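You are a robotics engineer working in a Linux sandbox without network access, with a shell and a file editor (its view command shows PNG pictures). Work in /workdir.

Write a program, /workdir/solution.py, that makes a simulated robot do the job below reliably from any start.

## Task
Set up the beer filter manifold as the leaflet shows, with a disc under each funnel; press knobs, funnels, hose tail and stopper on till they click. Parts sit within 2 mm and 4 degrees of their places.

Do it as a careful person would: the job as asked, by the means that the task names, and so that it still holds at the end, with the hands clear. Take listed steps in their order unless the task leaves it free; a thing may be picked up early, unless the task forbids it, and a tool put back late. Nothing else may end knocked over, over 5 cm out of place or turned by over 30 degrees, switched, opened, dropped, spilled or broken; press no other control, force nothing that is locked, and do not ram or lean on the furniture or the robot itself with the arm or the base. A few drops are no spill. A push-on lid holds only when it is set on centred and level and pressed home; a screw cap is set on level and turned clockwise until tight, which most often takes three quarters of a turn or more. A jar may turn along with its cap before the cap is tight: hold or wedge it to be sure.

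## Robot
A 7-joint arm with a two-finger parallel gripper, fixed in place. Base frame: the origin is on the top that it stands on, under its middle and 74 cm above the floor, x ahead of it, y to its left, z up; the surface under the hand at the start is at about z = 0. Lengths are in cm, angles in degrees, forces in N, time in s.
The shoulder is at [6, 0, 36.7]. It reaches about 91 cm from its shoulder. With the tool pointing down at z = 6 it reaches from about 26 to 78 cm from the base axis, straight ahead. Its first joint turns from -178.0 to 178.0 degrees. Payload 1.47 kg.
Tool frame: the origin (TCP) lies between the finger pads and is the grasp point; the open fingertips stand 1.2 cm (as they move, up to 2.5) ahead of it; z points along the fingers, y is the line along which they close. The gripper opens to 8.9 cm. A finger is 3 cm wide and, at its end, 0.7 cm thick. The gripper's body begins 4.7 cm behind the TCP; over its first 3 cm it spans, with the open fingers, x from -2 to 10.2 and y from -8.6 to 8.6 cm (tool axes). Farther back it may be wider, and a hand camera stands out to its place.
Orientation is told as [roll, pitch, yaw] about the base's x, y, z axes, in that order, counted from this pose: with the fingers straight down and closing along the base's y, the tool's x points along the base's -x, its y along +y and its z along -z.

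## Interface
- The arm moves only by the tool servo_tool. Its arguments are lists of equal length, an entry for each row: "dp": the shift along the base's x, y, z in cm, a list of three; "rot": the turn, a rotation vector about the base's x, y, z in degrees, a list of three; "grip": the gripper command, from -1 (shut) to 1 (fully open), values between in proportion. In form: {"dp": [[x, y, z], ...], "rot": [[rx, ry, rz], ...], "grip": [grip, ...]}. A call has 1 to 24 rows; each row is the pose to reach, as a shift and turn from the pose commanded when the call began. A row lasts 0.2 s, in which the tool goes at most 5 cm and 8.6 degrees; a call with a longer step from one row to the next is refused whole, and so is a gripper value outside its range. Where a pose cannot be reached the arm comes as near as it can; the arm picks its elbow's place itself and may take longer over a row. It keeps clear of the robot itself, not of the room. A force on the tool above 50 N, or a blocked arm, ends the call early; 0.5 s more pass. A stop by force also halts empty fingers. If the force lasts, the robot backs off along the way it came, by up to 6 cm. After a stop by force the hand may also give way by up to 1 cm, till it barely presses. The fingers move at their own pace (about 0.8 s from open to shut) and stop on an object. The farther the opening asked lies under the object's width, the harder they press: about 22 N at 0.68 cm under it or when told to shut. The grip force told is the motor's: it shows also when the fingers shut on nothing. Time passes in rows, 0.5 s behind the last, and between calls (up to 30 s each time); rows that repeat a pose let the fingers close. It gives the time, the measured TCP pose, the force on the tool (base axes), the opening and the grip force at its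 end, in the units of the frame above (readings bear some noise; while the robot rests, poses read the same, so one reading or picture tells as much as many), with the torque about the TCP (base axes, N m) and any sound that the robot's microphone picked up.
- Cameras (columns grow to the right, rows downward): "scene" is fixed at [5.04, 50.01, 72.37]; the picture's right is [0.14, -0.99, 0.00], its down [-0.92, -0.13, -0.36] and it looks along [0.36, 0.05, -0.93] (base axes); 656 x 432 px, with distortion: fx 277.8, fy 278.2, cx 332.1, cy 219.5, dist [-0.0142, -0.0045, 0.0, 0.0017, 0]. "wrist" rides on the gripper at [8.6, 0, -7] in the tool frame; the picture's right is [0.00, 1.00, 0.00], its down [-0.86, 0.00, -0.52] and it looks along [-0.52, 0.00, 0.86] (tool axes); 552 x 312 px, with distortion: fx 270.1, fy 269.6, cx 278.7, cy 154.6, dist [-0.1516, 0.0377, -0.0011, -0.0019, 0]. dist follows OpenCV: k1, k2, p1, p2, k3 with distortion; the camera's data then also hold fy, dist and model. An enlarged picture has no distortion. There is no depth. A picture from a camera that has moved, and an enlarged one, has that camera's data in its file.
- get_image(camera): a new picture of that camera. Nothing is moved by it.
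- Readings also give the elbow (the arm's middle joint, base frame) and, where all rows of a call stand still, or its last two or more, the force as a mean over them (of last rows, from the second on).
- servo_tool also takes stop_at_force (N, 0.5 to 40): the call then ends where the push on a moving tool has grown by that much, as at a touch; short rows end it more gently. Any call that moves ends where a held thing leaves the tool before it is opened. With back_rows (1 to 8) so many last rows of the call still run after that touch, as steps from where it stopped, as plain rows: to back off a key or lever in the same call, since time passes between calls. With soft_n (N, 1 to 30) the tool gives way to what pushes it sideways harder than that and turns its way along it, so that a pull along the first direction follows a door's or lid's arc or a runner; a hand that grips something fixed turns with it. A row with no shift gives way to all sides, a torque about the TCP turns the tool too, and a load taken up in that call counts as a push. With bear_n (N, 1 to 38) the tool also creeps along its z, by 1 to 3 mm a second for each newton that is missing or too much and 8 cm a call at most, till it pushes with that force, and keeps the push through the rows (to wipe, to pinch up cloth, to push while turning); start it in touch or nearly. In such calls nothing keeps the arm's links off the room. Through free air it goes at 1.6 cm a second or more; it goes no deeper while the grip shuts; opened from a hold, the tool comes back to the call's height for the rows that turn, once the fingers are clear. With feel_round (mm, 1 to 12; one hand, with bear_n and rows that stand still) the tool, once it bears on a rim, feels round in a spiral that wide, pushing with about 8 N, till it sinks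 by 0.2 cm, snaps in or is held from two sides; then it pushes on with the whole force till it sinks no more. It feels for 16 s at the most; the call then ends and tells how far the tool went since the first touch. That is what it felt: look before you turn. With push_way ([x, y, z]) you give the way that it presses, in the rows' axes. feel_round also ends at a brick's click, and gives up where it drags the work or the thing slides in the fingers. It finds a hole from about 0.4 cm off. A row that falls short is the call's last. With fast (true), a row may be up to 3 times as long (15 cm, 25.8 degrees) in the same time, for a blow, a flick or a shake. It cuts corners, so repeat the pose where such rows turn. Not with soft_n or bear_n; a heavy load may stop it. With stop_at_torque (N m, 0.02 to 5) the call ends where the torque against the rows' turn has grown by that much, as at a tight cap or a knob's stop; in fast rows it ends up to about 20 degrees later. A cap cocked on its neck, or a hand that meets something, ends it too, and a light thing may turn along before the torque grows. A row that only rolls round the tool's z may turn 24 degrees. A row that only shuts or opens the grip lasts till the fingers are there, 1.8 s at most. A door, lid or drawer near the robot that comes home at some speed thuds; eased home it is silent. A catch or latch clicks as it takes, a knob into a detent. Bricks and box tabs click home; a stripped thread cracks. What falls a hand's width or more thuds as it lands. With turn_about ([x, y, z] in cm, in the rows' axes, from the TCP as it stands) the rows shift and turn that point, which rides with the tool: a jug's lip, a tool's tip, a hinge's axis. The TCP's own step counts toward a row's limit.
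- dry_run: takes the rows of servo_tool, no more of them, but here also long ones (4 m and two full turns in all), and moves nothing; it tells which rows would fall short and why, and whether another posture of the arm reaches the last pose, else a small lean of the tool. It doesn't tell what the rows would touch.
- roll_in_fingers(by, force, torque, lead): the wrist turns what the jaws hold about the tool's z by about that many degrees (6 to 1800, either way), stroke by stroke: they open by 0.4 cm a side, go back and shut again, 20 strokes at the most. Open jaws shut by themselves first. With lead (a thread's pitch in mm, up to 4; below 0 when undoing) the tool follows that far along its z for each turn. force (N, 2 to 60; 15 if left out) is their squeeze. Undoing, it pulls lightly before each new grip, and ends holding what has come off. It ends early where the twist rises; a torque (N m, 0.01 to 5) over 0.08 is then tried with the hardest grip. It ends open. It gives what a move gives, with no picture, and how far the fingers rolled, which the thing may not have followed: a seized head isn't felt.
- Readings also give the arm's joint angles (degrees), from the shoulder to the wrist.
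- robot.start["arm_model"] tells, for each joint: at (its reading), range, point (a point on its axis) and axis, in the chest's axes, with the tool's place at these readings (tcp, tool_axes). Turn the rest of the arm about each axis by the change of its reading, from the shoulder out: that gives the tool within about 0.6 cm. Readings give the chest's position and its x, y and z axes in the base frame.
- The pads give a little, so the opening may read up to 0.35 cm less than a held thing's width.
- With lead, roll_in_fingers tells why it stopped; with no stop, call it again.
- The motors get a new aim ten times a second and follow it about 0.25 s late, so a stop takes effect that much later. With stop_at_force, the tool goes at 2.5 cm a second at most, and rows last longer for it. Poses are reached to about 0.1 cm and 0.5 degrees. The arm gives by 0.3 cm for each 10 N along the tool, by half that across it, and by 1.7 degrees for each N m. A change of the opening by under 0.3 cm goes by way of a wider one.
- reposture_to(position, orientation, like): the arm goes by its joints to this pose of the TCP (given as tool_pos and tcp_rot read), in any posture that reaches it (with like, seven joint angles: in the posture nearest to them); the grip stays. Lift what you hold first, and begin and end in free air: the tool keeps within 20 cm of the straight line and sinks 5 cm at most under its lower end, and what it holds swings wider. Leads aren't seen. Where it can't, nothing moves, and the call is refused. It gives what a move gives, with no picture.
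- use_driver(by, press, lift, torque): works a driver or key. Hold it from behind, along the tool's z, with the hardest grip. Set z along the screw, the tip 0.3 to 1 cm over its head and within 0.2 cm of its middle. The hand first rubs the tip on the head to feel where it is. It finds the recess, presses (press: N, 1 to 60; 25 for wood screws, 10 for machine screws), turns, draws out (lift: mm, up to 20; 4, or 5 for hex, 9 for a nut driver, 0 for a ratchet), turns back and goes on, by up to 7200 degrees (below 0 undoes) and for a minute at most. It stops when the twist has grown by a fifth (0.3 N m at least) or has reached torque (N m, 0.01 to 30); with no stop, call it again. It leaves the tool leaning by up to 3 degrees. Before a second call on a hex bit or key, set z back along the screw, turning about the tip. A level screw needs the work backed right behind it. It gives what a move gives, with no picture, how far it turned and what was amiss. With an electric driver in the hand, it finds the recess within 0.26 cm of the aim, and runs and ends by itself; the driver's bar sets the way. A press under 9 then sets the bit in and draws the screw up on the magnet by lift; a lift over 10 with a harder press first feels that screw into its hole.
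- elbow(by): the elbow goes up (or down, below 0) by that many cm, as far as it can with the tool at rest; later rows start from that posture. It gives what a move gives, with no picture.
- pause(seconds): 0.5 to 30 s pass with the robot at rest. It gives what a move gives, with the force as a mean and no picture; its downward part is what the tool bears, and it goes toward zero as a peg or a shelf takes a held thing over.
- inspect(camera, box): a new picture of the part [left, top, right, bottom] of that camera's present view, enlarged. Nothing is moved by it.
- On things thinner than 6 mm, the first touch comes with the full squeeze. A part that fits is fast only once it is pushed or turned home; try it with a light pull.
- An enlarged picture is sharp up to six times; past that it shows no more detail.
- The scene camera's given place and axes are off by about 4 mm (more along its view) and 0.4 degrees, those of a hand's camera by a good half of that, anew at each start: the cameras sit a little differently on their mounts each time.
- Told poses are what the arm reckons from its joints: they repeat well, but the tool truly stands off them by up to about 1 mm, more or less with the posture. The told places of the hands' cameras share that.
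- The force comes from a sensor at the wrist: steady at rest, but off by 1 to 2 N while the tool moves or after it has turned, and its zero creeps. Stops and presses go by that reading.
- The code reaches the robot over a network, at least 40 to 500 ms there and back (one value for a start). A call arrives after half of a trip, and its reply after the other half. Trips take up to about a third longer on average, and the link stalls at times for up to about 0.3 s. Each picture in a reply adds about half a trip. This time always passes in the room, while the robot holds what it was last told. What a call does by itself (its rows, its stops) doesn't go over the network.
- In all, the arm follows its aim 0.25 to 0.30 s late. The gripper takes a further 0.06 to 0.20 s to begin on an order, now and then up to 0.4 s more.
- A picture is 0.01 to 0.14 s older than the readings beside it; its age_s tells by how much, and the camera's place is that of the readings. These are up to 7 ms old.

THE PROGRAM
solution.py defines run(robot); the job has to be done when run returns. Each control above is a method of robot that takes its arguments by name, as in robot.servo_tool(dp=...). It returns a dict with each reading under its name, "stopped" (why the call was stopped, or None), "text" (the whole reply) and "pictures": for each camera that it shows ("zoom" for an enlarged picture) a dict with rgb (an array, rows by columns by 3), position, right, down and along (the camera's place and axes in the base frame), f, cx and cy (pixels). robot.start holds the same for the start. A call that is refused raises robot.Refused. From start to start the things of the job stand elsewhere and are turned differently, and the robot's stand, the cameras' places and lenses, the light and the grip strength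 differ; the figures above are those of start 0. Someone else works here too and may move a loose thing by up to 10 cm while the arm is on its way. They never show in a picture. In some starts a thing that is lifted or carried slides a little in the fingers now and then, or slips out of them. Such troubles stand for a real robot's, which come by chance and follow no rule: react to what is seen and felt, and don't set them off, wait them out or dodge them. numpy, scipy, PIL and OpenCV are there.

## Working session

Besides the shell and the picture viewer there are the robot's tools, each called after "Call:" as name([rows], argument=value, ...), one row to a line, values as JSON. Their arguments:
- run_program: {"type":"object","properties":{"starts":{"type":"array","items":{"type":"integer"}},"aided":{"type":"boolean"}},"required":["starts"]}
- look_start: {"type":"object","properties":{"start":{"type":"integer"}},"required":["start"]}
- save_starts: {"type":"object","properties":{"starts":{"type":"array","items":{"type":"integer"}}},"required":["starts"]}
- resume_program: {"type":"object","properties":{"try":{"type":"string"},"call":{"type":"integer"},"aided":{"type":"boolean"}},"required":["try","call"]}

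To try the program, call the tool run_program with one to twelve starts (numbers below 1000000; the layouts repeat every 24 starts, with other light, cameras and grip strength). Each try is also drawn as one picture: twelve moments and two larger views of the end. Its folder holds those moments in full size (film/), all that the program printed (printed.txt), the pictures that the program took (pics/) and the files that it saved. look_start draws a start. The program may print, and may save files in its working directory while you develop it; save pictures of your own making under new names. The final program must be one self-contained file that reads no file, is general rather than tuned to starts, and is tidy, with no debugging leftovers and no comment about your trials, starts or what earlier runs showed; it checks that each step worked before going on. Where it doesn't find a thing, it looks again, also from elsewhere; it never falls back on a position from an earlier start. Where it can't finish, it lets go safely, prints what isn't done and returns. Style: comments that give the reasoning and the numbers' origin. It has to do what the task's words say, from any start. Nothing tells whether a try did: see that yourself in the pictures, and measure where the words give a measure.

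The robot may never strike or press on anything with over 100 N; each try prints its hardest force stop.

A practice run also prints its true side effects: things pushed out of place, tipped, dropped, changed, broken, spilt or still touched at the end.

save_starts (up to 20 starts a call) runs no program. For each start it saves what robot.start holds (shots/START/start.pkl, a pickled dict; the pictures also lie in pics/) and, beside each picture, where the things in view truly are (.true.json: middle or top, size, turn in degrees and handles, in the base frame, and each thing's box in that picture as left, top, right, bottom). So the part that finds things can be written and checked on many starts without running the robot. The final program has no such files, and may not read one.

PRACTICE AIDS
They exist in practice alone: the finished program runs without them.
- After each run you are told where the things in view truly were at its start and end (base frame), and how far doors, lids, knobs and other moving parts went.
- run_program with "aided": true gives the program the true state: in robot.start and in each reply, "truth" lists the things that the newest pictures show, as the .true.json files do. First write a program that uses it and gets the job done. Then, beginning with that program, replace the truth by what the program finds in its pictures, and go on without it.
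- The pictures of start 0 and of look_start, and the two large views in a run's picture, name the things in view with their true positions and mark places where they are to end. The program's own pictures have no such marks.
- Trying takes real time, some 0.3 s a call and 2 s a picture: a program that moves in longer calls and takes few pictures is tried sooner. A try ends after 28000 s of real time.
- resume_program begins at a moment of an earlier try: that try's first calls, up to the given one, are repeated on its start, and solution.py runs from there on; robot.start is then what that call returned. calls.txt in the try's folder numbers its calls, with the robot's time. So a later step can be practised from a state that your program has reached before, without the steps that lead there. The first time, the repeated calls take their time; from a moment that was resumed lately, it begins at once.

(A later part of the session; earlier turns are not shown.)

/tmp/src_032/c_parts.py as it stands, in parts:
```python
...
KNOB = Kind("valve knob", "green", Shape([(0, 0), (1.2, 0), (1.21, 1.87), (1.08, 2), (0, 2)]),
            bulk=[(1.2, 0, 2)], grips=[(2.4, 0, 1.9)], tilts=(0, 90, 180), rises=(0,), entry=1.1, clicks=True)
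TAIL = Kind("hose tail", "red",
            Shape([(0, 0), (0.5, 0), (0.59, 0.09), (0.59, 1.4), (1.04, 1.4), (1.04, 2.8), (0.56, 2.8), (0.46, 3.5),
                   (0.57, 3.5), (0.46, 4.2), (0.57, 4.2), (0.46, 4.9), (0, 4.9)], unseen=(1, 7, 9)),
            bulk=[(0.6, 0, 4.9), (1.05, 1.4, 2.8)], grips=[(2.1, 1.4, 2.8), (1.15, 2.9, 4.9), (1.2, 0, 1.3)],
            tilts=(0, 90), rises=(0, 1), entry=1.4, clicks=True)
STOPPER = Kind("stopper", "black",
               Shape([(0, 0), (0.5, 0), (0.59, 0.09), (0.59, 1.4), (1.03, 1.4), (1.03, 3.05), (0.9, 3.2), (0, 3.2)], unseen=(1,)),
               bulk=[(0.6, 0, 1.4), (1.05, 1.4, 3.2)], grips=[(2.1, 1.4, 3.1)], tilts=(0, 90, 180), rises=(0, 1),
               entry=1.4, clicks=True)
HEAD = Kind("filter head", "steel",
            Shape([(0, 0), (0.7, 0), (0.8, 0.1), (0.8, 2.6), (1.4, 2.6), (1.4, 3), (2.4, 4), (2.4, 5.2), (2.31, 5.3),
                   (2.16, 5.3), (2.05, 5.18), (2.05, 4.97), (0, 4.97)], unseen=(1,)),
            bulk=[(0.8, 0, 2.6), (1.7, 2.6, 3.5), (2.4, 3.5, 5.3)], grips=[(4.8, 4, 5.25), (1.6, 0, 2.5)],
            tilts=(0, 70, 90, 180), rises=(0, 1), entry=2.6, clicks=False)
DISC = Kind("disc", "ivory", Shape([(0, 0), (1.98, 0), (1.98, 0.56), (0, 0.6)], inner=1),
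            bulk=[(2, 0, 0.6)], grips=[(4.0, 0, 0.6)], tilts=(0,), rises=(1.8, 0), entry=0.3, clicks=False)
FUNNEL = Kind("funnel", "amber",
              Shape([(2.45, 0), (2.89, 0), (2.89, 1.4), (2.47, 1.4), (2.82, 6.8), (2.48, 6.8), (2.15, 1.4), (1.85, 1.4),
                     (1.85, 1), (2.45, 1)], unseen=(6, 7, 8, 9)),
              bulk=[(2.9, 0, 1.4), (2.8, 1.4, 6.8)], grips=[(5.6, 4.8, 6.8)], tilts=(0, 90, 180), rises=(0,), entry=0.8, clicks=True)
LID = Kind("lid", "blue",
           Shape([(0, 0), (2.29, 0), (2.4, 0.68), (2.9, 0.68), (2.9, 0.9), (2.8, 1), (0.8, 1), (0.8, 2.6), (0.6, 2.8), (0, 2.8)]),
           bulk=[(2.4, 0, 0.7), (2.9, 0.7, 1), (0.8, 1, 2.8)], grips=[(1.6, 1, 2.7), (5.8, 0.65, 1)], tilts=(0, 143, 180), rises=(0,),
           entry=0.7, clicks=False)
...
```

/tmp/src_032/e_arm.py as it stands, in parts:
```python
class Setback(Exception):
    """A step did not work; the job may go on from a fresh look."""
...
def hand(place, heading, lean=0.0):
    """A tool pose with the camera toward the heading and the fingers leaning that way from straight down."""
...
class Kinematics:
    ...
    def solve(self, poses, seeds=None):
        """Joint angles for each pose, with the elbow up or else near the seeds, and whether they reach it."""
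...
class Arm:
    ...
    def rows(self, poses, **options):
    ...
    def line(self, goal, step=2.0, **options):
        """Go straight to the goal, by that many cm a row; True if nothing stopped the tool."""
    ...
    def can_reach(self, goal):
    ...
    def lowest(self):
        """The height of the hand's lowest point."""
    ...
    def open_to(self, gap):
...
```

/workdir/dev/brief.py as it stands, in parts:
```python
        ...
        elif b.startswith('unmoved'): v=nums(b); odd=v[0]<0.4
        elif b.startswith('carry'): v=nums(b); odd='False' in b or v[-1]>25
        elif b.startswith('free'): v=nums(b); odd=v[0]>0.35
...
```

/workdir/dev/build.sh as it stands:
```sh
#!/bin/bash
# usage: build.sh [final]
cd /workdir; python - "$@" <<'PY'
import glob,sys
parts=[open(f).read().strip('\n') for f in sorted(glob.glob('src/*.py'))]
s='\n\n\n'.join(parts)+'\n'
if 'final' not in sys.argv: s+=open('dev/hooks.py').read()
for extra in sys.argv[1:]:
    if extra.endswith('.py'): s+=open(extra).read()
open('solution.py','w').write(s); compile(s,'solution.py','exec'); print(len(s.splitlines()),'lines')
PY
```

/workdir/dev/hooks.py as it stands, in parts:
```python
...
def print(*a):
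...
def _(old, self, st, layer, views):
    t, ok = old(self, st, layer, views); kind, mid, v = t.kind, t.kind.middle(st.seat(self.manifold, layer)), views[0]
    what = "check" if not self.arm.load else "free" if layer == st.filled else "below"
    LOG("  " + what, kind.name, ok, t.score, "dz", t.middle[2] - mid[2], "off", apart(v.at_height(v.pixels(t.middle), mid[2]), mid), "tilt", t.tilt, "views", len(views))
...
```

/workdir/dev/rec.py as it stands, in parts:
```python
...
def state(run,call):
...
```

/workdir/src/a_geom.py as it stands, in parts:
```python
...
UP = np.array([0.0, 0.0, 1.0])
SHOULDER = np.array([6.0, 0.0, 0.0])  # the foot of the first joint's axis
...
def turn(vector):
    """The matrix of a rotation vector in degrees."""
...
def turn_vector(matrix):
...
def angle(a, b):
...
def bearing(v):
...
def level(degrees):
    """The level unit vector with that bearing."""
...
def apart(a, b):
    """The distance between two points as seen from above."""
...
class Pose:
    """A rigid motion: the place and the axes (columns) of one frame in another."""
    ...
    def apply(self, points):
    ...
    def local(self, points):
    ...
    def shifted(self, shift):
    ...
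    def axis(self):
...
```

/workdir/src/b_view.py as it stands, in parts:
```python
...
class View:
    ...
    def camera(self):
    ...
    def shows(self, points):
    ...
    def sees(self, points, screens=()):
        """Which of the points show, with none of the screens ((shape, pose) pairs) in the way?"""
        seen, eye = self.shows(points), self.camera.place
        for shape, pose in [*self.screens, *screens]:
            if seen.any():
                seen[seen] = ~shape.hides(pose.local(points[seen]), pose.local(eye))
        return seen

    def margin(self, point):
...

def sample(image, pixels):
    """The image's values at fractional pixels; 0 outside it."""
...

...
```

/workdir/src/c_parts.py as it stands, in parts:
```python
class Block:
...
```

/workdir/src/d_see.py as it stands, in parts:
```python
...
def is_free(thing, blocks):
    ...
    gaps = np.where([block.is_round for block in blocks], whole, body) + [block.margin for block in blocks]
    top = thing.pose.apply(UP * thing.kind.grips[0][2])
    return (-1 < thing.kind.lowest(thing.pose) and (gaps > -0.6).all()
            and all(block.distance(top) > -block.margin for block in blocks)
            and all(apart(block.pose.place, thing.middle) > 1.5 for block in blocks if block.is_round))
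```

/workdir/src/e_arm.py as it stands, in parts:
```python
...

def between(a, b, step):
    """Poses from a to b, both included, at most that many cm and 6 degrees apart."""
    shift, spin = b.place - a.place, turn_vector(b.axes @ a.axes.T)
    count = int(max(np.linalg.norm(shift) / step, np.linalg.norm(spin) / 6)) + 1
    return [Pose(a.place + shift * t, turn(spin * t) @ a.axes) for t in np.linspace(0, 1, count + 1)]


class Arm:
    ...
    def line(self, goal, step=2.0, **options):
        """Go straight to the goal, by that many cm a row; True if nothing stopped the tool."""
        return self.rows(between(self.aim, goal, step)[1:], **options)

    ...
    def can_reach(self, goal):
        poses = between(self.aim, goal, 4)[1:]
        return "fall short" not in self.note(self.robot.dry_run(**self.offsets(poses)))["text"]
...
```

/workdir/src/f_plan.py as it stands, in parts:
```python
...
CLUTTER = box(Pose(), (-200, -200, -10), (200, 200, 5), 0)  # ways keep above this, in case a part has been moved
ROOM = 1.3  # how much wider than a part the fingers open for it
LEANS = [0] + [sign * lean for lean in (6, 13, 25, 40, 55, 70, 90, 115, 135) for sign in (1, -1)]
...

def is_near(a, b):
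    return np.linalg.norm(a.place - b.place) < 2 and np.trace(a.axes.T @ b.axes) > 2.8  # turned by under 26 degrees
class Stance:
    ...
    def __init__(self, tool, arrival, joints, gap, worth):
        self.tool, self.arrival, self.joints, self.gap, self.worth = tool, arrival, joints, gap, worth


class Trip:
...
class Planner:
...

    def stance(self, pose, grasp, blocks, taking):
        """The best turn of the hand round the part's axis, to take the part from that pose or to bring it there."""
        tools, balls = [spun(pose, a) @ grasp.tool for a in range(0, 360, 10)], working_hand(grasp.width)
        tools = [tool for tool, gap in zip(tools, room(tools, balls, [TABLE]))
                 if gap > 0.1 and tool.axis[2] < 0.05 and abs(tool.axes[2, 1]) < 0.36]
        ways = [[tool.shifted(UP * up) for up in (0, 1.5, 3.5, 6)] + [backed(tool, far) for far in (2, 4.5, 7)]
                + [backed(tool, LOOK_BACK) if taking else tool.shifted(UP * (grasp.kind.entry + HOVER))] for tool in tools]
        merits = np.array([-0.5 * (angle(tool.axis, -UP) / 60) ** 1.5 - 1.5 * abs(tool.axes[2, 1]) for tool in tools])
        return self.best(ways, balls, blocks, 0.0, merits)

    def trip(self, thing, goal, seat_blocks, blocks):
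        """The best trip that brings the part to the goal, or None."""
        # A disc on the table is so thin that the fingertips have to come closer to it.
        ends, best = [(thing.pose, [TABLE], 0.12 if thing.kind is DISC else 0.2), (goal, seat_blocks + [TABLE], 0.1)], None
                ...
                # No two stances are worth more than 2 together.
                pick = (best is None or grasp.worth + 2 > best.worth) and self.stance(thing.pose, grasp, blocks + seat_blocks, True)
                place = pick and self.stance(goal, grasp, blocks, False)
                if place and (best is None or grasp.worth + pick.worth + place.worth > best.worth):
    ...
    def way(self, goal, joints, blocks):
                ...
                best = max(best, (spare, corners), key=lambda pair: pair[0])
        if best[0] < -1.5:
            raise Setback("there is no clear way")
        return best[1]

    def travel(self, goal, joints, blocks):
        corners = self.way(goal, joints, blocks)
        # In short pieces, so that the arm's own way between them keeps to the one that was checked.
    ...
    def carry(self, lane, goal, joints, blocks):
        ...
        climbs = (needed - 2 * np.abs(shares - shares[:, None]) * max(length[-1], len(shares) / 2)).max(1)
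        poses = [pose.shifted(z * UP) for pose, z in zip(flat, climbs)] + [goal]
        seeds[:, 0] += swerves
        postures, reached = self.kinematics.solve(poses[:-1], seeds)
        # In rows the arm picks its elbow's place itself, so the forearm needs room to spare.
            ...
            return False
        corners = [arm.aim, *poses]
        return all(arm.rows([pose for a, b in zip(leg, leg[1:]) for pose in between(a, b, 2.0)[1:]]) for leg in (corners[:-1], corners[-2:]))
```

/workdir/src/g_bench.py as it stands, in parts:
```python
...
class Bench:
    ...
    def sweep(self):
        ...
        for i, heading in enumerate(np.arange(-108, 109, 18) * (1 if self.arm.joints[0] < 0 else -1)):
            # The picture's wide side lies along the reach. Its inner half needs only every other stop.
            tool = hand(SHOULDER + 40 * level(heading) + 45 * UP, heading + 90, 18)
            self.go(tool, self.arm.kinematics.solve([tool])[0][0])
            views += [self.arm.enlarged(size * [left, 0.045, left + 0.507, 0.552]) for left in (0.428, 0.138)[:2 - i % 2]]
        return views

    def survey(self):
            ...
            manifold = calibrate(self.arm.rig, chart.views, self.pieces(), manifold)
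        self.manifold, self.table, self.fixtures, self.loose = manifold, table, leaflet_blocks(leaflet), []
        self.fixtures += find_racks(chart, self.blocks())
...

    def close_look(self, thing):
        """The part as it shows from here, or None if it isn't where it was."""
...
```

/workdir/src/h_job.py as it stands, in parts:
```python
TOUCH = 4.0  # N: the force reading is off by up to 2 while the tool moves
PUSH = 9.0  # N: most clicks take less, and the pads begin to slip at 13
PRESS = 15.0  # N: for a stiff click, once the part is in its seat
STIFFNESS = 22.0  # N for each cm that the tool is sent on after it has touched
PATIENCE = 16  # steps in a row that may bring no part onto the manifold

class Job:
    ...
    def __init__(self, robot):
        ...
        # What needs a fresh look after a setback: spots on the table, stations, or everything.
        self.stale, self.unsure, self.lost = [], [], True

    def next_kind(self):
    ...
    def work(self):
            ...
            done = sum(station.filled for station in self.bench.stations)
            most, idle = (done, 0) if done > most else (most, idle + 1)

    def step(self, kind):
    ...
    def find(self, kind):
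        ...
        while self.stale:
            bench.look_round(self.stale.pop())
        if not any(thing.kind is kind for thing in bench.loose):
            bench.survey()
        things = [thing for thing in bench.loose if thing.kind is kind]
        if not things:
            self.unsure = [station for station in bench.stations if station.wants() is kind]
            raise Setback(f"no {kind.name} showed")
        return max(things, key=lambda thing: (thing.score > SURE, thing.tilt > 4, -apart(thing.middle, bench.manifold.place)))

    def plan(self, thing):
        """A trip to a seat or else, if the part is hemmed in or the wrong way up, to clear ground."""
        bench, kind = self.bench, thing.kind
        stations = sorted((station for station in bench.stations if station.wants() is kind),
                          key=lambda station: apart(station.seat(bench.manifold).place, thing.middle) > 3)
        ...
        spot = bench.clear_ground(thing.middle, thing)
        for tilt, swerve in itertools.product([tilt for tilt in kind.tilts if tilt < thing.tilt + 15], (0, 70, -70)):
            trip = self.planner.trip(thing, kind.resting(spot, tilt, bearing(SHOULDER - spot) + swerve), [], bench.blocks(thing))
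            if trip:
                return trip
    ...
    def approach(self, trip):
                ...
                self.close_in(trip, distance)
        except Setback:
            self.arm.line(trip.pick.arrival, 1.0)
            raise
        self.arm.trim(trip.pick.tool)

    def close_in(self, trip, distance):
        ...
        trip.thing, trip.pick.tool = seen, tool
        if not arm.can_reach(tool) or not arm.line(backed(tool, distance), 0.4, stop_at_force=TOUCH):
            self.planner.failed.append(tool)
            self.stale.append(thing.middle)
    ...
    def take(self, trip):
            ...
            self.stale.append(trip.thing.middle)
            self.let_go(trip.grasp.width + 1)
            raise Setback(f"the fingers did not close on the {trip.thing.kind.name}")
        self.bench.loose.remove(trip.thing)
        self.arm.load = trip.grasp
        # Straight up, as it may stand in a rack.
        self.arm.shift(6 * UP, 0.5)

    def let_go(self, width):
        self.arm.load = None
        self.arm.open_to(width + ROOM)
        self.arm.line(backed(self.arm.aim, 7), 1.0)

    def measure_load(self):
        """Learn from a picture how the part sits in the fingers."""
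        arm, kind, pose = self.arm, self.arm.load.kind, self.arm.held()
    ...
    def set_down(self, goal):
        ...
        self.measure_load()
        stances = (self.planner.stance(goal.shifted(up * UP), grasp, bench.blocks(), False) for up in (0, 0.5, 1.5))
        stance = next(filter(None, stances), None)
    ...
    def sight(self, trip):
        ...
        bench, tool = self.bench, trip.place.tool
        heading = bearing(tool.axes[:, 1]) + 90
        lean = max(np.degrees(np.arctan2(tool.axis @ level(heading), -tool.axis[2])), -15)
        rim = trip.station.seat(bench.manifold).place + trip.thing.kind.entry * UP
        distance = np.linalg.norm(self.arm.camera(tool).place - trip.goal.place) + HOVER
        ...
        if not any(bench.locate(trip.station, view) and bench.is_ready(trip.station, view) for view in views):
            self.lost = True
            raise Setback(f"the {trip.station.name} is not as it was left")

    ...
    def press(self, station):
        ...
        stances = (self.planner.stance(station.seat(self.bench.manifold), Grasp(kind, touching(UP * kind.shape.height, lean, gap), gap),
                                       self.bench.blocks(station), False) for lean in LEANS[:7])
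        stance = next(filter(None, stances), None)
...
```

```bash
cd /workdir; python - <<'PY'
import sys; sys.path.insert(0,'dev'); from sub import sub
sub('d_see.py',
('''    top = thing.pose.apply(UP * thing.kind.grips[0][2])
    return (-1 < thing.kind.lowest(thing.pose) and (gaps > -0.6).all()
            and all(block.distance(top) > -block.margin for block in blocks)
            and all(apart(block.pose.place, thing.middle) > 1.5 for block in blocks if block.is_round))''',
'''    core = np.array([thing.pose.apply(UP * thing.kind.grips[0][2]), thing.middle + 0.4 * UP])
    return -1 < thing.kind.lowest(thing.pose) and (gaps > -0.6).all() and all(block.distance(core).min() > -block.margin for block in blocks)'''))
sub('f_plan.py',
('''        self.tool, self.arrival, self.joints, self.gap, self.worth = tool, arrival, joints, gap, worth
''','''        self.tool, self.arrival, self.joints, self.gap, self.worth = tool, arrival, joints, gap, worth
        self.slide = np.zeros(3)  # how the hand draws a part out from under something before it lifts it
'''),
('''def is_near(a, b):''','''def outward(tool):
    """The level direction in which the open fingers come off a part, toward the camera's side."""
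    return level(bearing(tool.axes[:, 1]) + 90)


def comes_free(kind, pose, slide, blocks):
    """Can the part be slid that way and then lifted, without getting deeper into any block than it is?"""
    shifts = [slide * share for share in (0, 0.3, 0.6, 1)] + [slide + up * UP for up in (0.7, 1.5, 3, 4.5, 6)]
    gaps = clearances(placed(kind.balls(), [pose.shifted(shift) for shift in shifts]), blocks)
    return (gaps.min(0) > np.minimum(gaps[0], 0) - 0.25).all()


def is_near(a, b):'''),
('''    def stance(self, pose, grasp, blocks, taking):
        """The best turn of the hand round the part's axis, to take the part from that pose or to bring it there."""
        tools, balls = [spun(pose, a) @ grasp.tool for a in range(0, 360, 10)], working_hand(grasp.width)
        tools = [tool for tool, gap in zip(tools, room(tools, balls, [TABLE]))
                 if gap > 0.1 and tool.axis[2] < 0.05 and abs(tool.axes[2, 1]) < 0.36]
        ways = [[tool.shifted(UP * up) for up in (0, 1.5, 3.5, 6)] + [backed(tool, far) for far in (2, 4.5, 7)]
                + [backed(tool, LOOK_BACK) if taking else tool.shifted(UP * (grasp.kind.entry + HOVER))] for tool in tools]
        merits = np.array([-0.5 * (angle(tool.axis, -UP) / 60) ** 1.5 - 1.5 * abs(tool.axes[2, 1]) for tool in tools])
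        return self.best(ways, balls, blocks, 0.0, merits)
''','''    def stance(self, pose, grasp, blocks, taking=False, slide=0.0):
        """The best turn of the hand round the part's axis, to bring the part to that pose or to take it from there."""
        kind, balls = grasp.kind, working_hand(grasp.width)
        tools = [spun(pose, a) @ grasp.tool for a in range(0, 360, 10)]
        tools = [tool for tool, gap in zip(tools, room(tools, balls, [TABLE]))
                 if gap > 0.1 and tool.axis[2] < 0.05 and abs(tool.axes[2, 1]) < 0.36]
        if tools:
            tools = [tool for tool, gap in zip(tools, room(tools, balls, blocks))
                     if gap > 0 and (not slide or comes_free(kind, pose, slide * outward(tool), blocks))]
        ways, merits, screens = [], [], screens_near(blocks, pose.place) if taking and tools else []
        for tool in tools:
            out = tool.shifted(slide * outward(tool))
            arrival = backed(out, LOOK_BACK) if taking else out.shifted(UP * (kind.entry + HOVER))
            ways.append([tool, tool.shifted(slide / 2 * outward(tool))] + [out.shifted(UP * up) for up in (0, 1.5, 3.5, 6)]
                        + [backed(out, far) for far in (2, 4.5, 7)] + [arrival])
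            is_hidden = is_screened(kind.middle(pose)[None] + 0.4 * UP, self.arm.camera(backed(out, 4)).place, screens)[0]
            merits.append(-0.5 * (angle(tool.axis, -UP) / 60) ** 1.5 - 1.5 * abs(tool.axes[2, 1]) - 0.5 * is_hidden)
        stance = self.best(ways, balls, blocks, 0.0, np.array(merits))
        if stance:
            stance.slide = slide * outward(stance.tool)
        return stance
'''),
('''    def trip(self, thing, goal, seat_blocks, blocks):
        """The best trip that brings the part to the goal, or None."""
''','''    def trip(self, thing, goal, seat_blocks, blocks, slide=0.0):
        """The best trip that brings the part to the goal, or None."""
        if not slide and not comes_free(thing.kind, thing.pose, np.zeros(3), blocks):
            return None
'''),
("self.stance(thing.pose, grasp, blocks + seat_blocks, True)","self.stance(thing.pose, grasp, blocks + seat_blocks, True, slide)"),
("place = pick and self.stance(goal, grasp, blocks, False)","place = pick and self.stance(goal, grasp, blocks)"),
('''        if best[0] < -1.5:
            raise Setback("there is no clear way")
''','''        if best[0] < -1.5:
            # From a little higher up, or to another goal, there may be one.
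            self.failed.append(goal)
            self.arm.shift(6 * UP, 1.0, stop_at_force=TOUCH)
            raise Setback("there is no clear way")
'''),
('''ROOM = 1.3 ''','''TOUCH = 4.0  # N: the force reading is off by up to 2 while the tool moves
ROOM = 1.3 '''))
sub('b_view.py',
('''        seen, eye = self.shows(points), self.camera.place
        for shape, pose in [*self.screens, *screens]:
            if seen.any():
                seen[seen] = ~shape.hides(pose.local(points[seen]), pose.local(eye))
        return seen
''','''        seen = self.shows(points)
        seen[seen] = ~is_screened(points[seen], self.camera.place, [*self.screens, *screens])
        return seen
'''),
('''        """Which of the points show, with none of the screens ((shape, pose) pairs) in the way?"""
''',''),
('''def sample(image, pixels):''','''def is_screened(points, eye, screens):
    """Which of the points does one of the screens ((shape, pose) pairs) hide from the eye?"""
    hidden = np.zeros(len(points), bool)
    for shape, pose in screens:
        if not hidden.all():
            hidden[~hidden] = shape.hides(pose.local(points[~hidden]), pose.local(eye))
    return hidden


def sample(image, pixels):'''))
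sub('g_bench.py',
('''            # The picture's wide side lies along the reach. Its inner half needs only every other stop.
            tool = hand(SHOULDER + 40 * level(heading) + 45 * UP, heading + 90, 18)
            self.go(tool, self.arm.kinematics.solve([tool])[0][0])
''','''            tool = hand(SHOULDER + 40 * level(heading) + 45 * UP, heading + 90, 18)
            self.go(tool, self.arm.kinematics.solve([tool])[0][0])
            self.fixtures, self.loose = [UNEXPLORED], []
            # The picture's wide side lies along the reach. Its inner half needs only every other stop.
'''),
("self.manifold, self.table, self.fixtures, self.loose = manifold, table, leaflet_blocks(leaflet), []","self.manifold, self.table, self.fixtures = manifold, table, leaflet_blocks(leaflet)"),
('''    def close_look(self, thing):''','''    def look_under(self):
        """Look aslant under the pipe and under the robot's plate, where a small part may have rolled."""
        side = bearing(self.manifold.axes[:, 1])
        looks = [(self.manifold.apply([x, 0, 1]), side + back) for back in (0, 180) for x in (-13, -4.7, 4.7, 13)]
        looks += [(np.array([x, y, 1.0]), heading) for x, y, heading in ((13, -6, 0), (13, 6, 0), (12, 18, 30), (3, 20, 90), (-8, 20, 80))]
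        views = []
        for point, heading in looks:
            with contextlib.suppress(Setback):
                views += self.views_of(point, 8, 26, [heading], lean=-25)
        self.add_parts(Chart(views))

    def close_look(self, thing):'''))
sub('h_job.py',
('''TOUCH = 4.0  # N: the force reading is off by up to 2 while the tool moves
''',''),
('''        self.stale, self.unsure, self.lost = [], [], True
''','''        self.stale, self.unsure, self.lost, self.searches = [], [], True, 0
'''),
('''            bench.look_round(self.stale.pop())
        if not any(thing.kind is kind for thing in bench.loose):
            bench.survey()
        things = [thing for thing in bench.loose if thing.kind is kind]
        if not things:
            self.unsure = [station for station in bench.stations if station.wants() is kind]
            raise Setback(f"no {kind.name} showed")
''','''            bench.look_round(self.stale.pop())
        things = [thing for thing in bench.loose if thing.kind is kind]
        if not things:
            # In turn: on the whole table, under things, and on the manifold itself.
            self.searches += 1
            if self.searches % 3 == 1:
                self.lost = True
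            elif self.searches % 3 == 2:
                bench.look_under()
            else:
                self.unsure = [station for station in bench.stations if station.wants() is kind]
            raise Setback(f"no {kind.name} showed")
'''),
('''            most, idle = (done, 0) if done > most else (most, idle + 1)
''','''            most, idle, self.searches = (done, 0, 0) if done > most else (most, idle + 1, self.searches)
'''),
("PATIENCE = 16 ","PATIENCE = 24 "),
('''        for tilt, swerve in itertools.product([tilt for tilt in kind.tilts if tilt < thing.tilt + 15], (0, 70, -70)):
            trip = self.planner.trip(thing, kind.resting(spot, tilt, bearing(SHOULDER - spot) + swerve), [], bench.blocks(thing))
''','''        for slide, tilt, swerve in itertools.product((0, 3.5, -3.5), kind.tilts, (0, 70, -70)):
            goal = kind.resting(spot, tilt, bearing(SHOULDER - spot) + swerve)
            trip = tilt < thing.tilt + 15 and (tilt % 180 or not swerve) and self.planner.trip(thing, goal, [], bench.blocks(thing), slide)
'''),
('''        except Setback:
            self.arm.line(trip.pick.arrival, 1.0)
            raise
''','''        except Setback:
            self.arm.shift(trip.pick.slide, 1.0)
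            self.arm.line(trip.pick.arrival, 1.0)
            raise
'''),
('''        if not arm.can_reach(tool) or not arm.line(backed(tool, distance), 0.4, stop_at_force=TOUCH):
''','''        corners = [arm.aim, backed(tool.shifted(trip.pick.slide), distance)] + [tool] * (distance == 0)
        if not arm.can_reach(tool) or not arm.rows(through(corners, 0.4), stop_at_force=TOUCH):
'''),
('''            self.let_go(trip.grasp.width + 1)
''','''            self.let_go(max(self.arm.gap, trip.grasp.width), trip.pick.slide)
'''),
('''        # Straight up, as it may stand in a rack.
        self.arm.shift(6 * UP, 0.5)

    def let_go(self, width):
        self.arm.load = None
        self.arm.open_to(width + ROOM)
        self.arm.line(backed(self.arm.aim, 7), 1.0)
''','''        # Straight up, as it may stand in a rack.
        out = self.arm.aim.shifted(trip.pick.slide)
        self.arm.rows(through([self.arm.aim, out, out.shifted(6 * UP)], 0.5))

    def let_go(self, width, slide=0.0):
        self.arm.load = None
        self.arm.open_to(width + ROOM)
        out = self.arm.aim.shifted(slide)
        self.arm.rows(through([self.arm.aim, out, backed(out, 7)], 1.0))
'''),
("grasp, bench.blocks(), False) for up","grasp, bench.blocks()) for up"),
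("self.bench.blocks(station), False) for lean","self.bench.blocks(station)) for lean"),
('''            self.lost = True
            raise Setback(f"the {trip.station.name} is not as it was left")''','''            self.lost, self.unsure = True, [*self.unsure, trip.station]
            raise Setback(f"the {trip.station.name} is not as it was left")'''),
('''        heading = bearing(tool.axes[:, 1]) + 90
        lean = max(np.degrees(np.arctan2(tool.axis @ level(heading), -tool.axis[2])), -15)
''','''        heading, lean = bearing(outward(tool)), max(np.degrees(np.arctan2(tool.axis @ outward(tool), -tool.axis[2])), -15)
'''))
sub('e_arm.py',
('''def between(a, b, step):
    """Poses from a to b, both included, at most that many cm and 6 degrees apart."""
    shift, spin = b.place - a.place, turn_vector(b.axes @ a.axes.T)
    count = int(max(np.linalg.norm(shift) / step, np.linalg.norm(spin) / 6)) + 1
    return [Pose(a.place + shift * t, turn(spin * t) @ a.axes) for t in np.linspace(0, 1, count + 1)]
''','''def through(corners, step):
    """Poses that lead from the first corner straight through the others, at most that many cm and 6 degrees apart."""
    poses = []
    for a, b in zip(corners, corners[1:]):
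        shift, spin = b.place - a.place, turn_vector(b.axes @ a.axes.T)
        count = int(np.ceil(max(np.linalg.norm(shift) / step, np.linalg.norm(spin) / 6) - 1e-6))
        poses += [Pose(a.place + shift * t, turn(spin * t) @ a.axes) for t in np.linspace(0, 1, count + 1)[1:]]
    return poses
'''),
("self.rows(between(self.aim, goal, step)[1:], **options)","self.rows(through([self.aim, goal], step), **options)"),
("poses = between(self.aim, goal, 4)[1:]","poses = through([self.aim, goal], 4) or [goal]"))
sub('f_plan.py',('''        corners = [arm.aim, *poses]
        return all(arm.rows([pose for a, b in zip(leg, leg[1:]) for pose in between(a, b, 2.0)[1:]]) for leg in (corners[:-1], corners[-2:]))''',
'''        return arm.rows(through([arm.aim, *poses], 2.0)) and arm.line(goal)'''),
("for pose, z in zip(flat, climbs)] + [goal]","for pose, z in zip(flat, climbs)]"),
("self.kinematics.solve(poses[:-1], seeds)","self.kinematics.solve(poses, seeds)"))
PY
cat > dev/t42.py <<'PY'
"""which resting places round the manifold can be grasped from?"""
import time
exec(open('/workdir/dev/rec.py').read())
rng=np.random.default_rng(int(sys.argv[1])); run=sys.argv[2]; files=sorted(glob.glob(run+'/state*.pkl'))
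states={}
for f in files[1:]:
    n=int(re.findall(r'\d+',f)[-1]); k=state(run,n+1).next_kind(); states.setdefault(k.name,[]).append(n)
for i in range(int(sys.argv[3])):
    kind=[KNOB,KNOB,KNOB,TAIL,STOPPER,DISC,DISC,HEAD,LID,FUNNEL][i%10]
    job=state(run,int(rng.choice(states[kind.name]))+1); b=job.bench
    b.loose=[t for t in b.loose if t.kind is not kind]
    while True:
        loc=[rng.uniform(-18,18),rng.uniform(-8,5),0]; tilt=rng.choice({KNOB:[0,0,90,90,180],TAIL:[90],STOPPER:[90,90,180],DISC:[0],HEAD:[70,70,180],LID:[0,143],FUNNEL:[0,90]}[kind])
        t=Thing(kind,kind.resting(b.manifold.apply(loc),tilt,rng.uniform(0,360)),0.9); bl=b.blocks()
        if (clearances(placed(kind.balls(),[t.pose]),bl)[0]+[x.margin for x in bl]).min()>0: break
    b.loose.append(t); t0=time.time()
    try: trip=job.plan(t); r='%s slide %.1f lean %.0f gap %.2f'%('seat' if trip.station else 'ground',np.linalg.norm(trip.pick.slide),angle(trip.pick.tool.axis,-UP),trip.pick.gap)
    except Setback: r='NONE'
    print(kind.name[-5:],tilt,np.round(loc[:2],1),'hd %.0f'%(bearing(b.manifold.local(b.manifold.place+t.pose.axis))%180),r,'%.0fs'%(time.time()-t0),flush=True)
PY
dev/build.sh; (OMP_NUM_THREADS=1 timeout 550 python dev/t42.py 0 runs/033_start33 40 > /tmp/o0.txt 2>&1 & OMP_NUM_THREADS=1 timeout 550 python dev/t42.py 1 runs/033_start31 40 > /tmp/o1.txt 2>&1; wait); cat /tmp/o0.txt /tmp/o1.txt | sort
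```

```text
2002 lines
 head 180 [ 2.6 -3.8] hd 22 NONE 24s
 head 180 [-5.  -6.8] hd 164 ground slide 0.0 lean 45 gap 0.10 11s
 head 180 [-5.4 -5.8] hd 27 ground slide 0.0 lean 45 gap 0.26 20s
 head 180 [-9.1  4.1] hd 27 ground slide 0.0 lean 45 gap 1.14 12s
 head 180 [11.   2.8] hd 154 ground slide 3.5 lean 45 gap 0.63 3s
 head 70 [ 5.1 -3. ] hd 97 NONE 15s
 head 70 [-2.5  4.6] hd 109 ground slide 3.5 lean 19 gap 0.08 4s
 head 70 [6.2 3.9] hd 33 seat slide 0.0 lean 45 gap 0.06 3s
 knob 0 [-0.4 -5.2] hd 160 NONE 3s
 knob 0 [-15.3   4.5] hd 172 NONE 9s
 knob 0 [-6.1  2.2] hd 172 ground slide 3.5 lean 6 gap 0.19 3s
 knob 0 [-6.7 -0.5] hd 165 NONE 3s
 knob 0 [-6.8 -2.5] hd 164 NONE 12s
 knob 0 [0.2 2.6] hd 105 seat slide 0.0 lean 6 gap 0.37 1s
 knob 0 [1.6 4.2] hd 105 seat slide 0.0 lean 0 gap 0.71 0s
 knob 0 [10.5 -0.1] hd 165 NONE 3s
 knob 0 [15.  1.] hd 172 NONE 3s
 knob 180 [ 1.8 -7.6] hd 172 NONE 12s
 knob 180 [-13.9   1.5] hd 34 NONE 8s
 knob 180 [-2.8  3.4] hd 34 ground slide 0.0 lean 45 gap 0.10 5s
 knob 180 [-8.  -3.3] hd 117 NONE 7s
 knob 180 [9.8 2.7] hd 117 NONE 16s
 knob 90 [ 3.7 -4.3] hd 18 NONE 20s
 knob 90 [ 6.9 -5.9] hd 104 NONE 15s
 knob 90 [-3.1  1.5] hd 163 NONE 7s
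 knob 90 [-5.4  1.8] hd 156 NONE 6s
 knob 90 [-8.3 -7.5] hd 93 ground slide 0.0 lean 10 gap 0.11 4s
 knob 90 [11.1  2.2] hd 65 NONE 6s
 knob 90 [11.6  4.8] hd 31 seat slide 0.0 lean 36 gap 0.01 3s
 knob 90 [12.9 -7.6] hd 150 NONE 15s
 knob 90 [4.3 4.9] hd 72 ground slide 0.0 lean 0 gap 0.84 7s
 knob 90 [8.8 3.1] hd 137 NONE 14s
 tail 90 [-0.  -2.5] hd 123 NONE 16s
 tail 90 [-11.3   0.8] hd 121 NONE 23s
 tail 90 [-13.2  -2.8] hd 169 NONE 40s
 tail 90 [-2.7  4.7] hd 77 seat slide 0.0 lean 50 gap 0.79 7s
 tail 90 [-3.5 -4.2] hd 41 NONE 32s
 tail 90 [-5.2  0.3] hd 150 NONE 17s
 tail 90 [13.1 -1. ] hd 15 NONE 18s
 tail 90 [15.2 -4.5] hd 101 NONE 32s
disc 0 [ 1. -2.] hd 8 NONE 2s
disc 0 [ 3.1 -6.4] hd 16 NONE 8s
disc 0 [ 4.  -0.1] hd 16 NONE 2s
disc 0 [ 4.1 -7.6] hd 15 NONE 7s
disc 0 [ 9.3 -1.3] hd 15 NONE 2s
disc 0 [-12.8   1.3] hd 8 NONE 2s
disc 0 [-13.    4.8] hd 8 seat slide 0.0 lean 6 gap 0.31 1s
disc 0 [-13.2  -7.4] hd 165 seat slide 0.0 lean 6 gap 0.21 2s
disc 0 [-4.8 -7.2] hd 167 seat slide 0.0 lean 0 gap 0.11 3s
disc 0 [-5.7 -4.1] hd 15 NONE 7s
disc 0 [-6.9 -2.9] hd 8 NONE 2s
disc 0 [4.1 3.9] hd 165 seat slide 0.0 lean 6 gap 0.15 2s
disc 0 [4.5 1. ] hd 8 NONE 2s
disc 0 [5.3 0. ] hd 15 NONE 2s
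disc 0 [5.4 0.9] hd 35 NONE 2s
disc 0 [6.6 2.7] hd 16 NONE 3s
lid 0 [ 6.3 -3.3] hd 21 NONE 10s
lid 0 [-12.9  -7.8] hd 16 seat slide 0.0 lean 0 gap 0.35 0s
lid 0 [-3.9  3.6] hd 16 ground slide 3.5 lean 25 gap 0.68 2s
lid 0 [-8.6  3. ] hd 169 ground slide 3.5 lean 40 gap 0.11 4s
lid 0 [-9.3  3.5] hd 21 ground slide 3.5 lean 25 gap 0.23 3s
lid 0 [12.  -7.3] hd 51 NONE 9s
lid 143 [ 5.8 -4.8] hd 13 NONE 29s
lid 143 [-14.7   4.5] hd 37 NONE 26s
opper 180 [ 3.1 -7.2] hd 153 NONE 10s
opper 180 [-12.3   4.4] hd 153 ground slide 0.0 lean 65 gap 0.51 6s
opper 180 [-2.1  4.1] hd 33 ground slide 0.0 lean 45 gap 0.94 6s
opper 180 [-2.8 -7.6] hd 33 NONE 12s
opper 90 [ 0.6 -6.5] hd 140 NONE 7s
opper 90 [ 2.1 -3. ] hd 131 NONE 10s
opper 90 [-15.3  -1.8] hd 61 NONE 8s
opper 90 [-9.7  2.9] hd 56 NONE 6s
unnel 0 [ 4.4 -6.5] hd 36 NONE 11s
unnel 0 [ 5.4 -4.6] hd 41 NONE 21s
unnel 0 [-13.4  -5.1] hd 37 seat slide 0.0 lean 25 gap 0.04 3s
unnel 0 [-14.   -5.4] hd 36 NONE 12s
unnel 0 [-2.1  4.4] hd 94 ground slide 3.5 lean 25 gap 0.70 2s
unnel 0 [-4.2  4.8] hd 37 seat slide 0.0 lean 0 gap 0.39 0s
unnel 0 [-6.3  4.9] hd 41 seat slide 0.0 lean 0 gap 0.54 0s
unnel 90 [14.2 -7.4] hd 136 NONE 25s
```

```bash
cd /workdir; sed -i 's/what = "check" if not self.arm.load else "free" if layer == st.filled else "below"/what = "check" if _tb.extract_stack()[-3].name != "is_ready" else "free" if layer == st.filled else "below"/' dev/hooks.py; sed -i "s/odd='False' in b or v\[-1\]>25/odd='False' in b or v[-1]>70/" dev/brief.py; sed -i "s/        if odd:\$/        if 'Not done' in b or 'SQUARED' in b: odd=False\n        if odd:/" dev/brief.py; dev/build.sh
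```

```text
2002 lines
```

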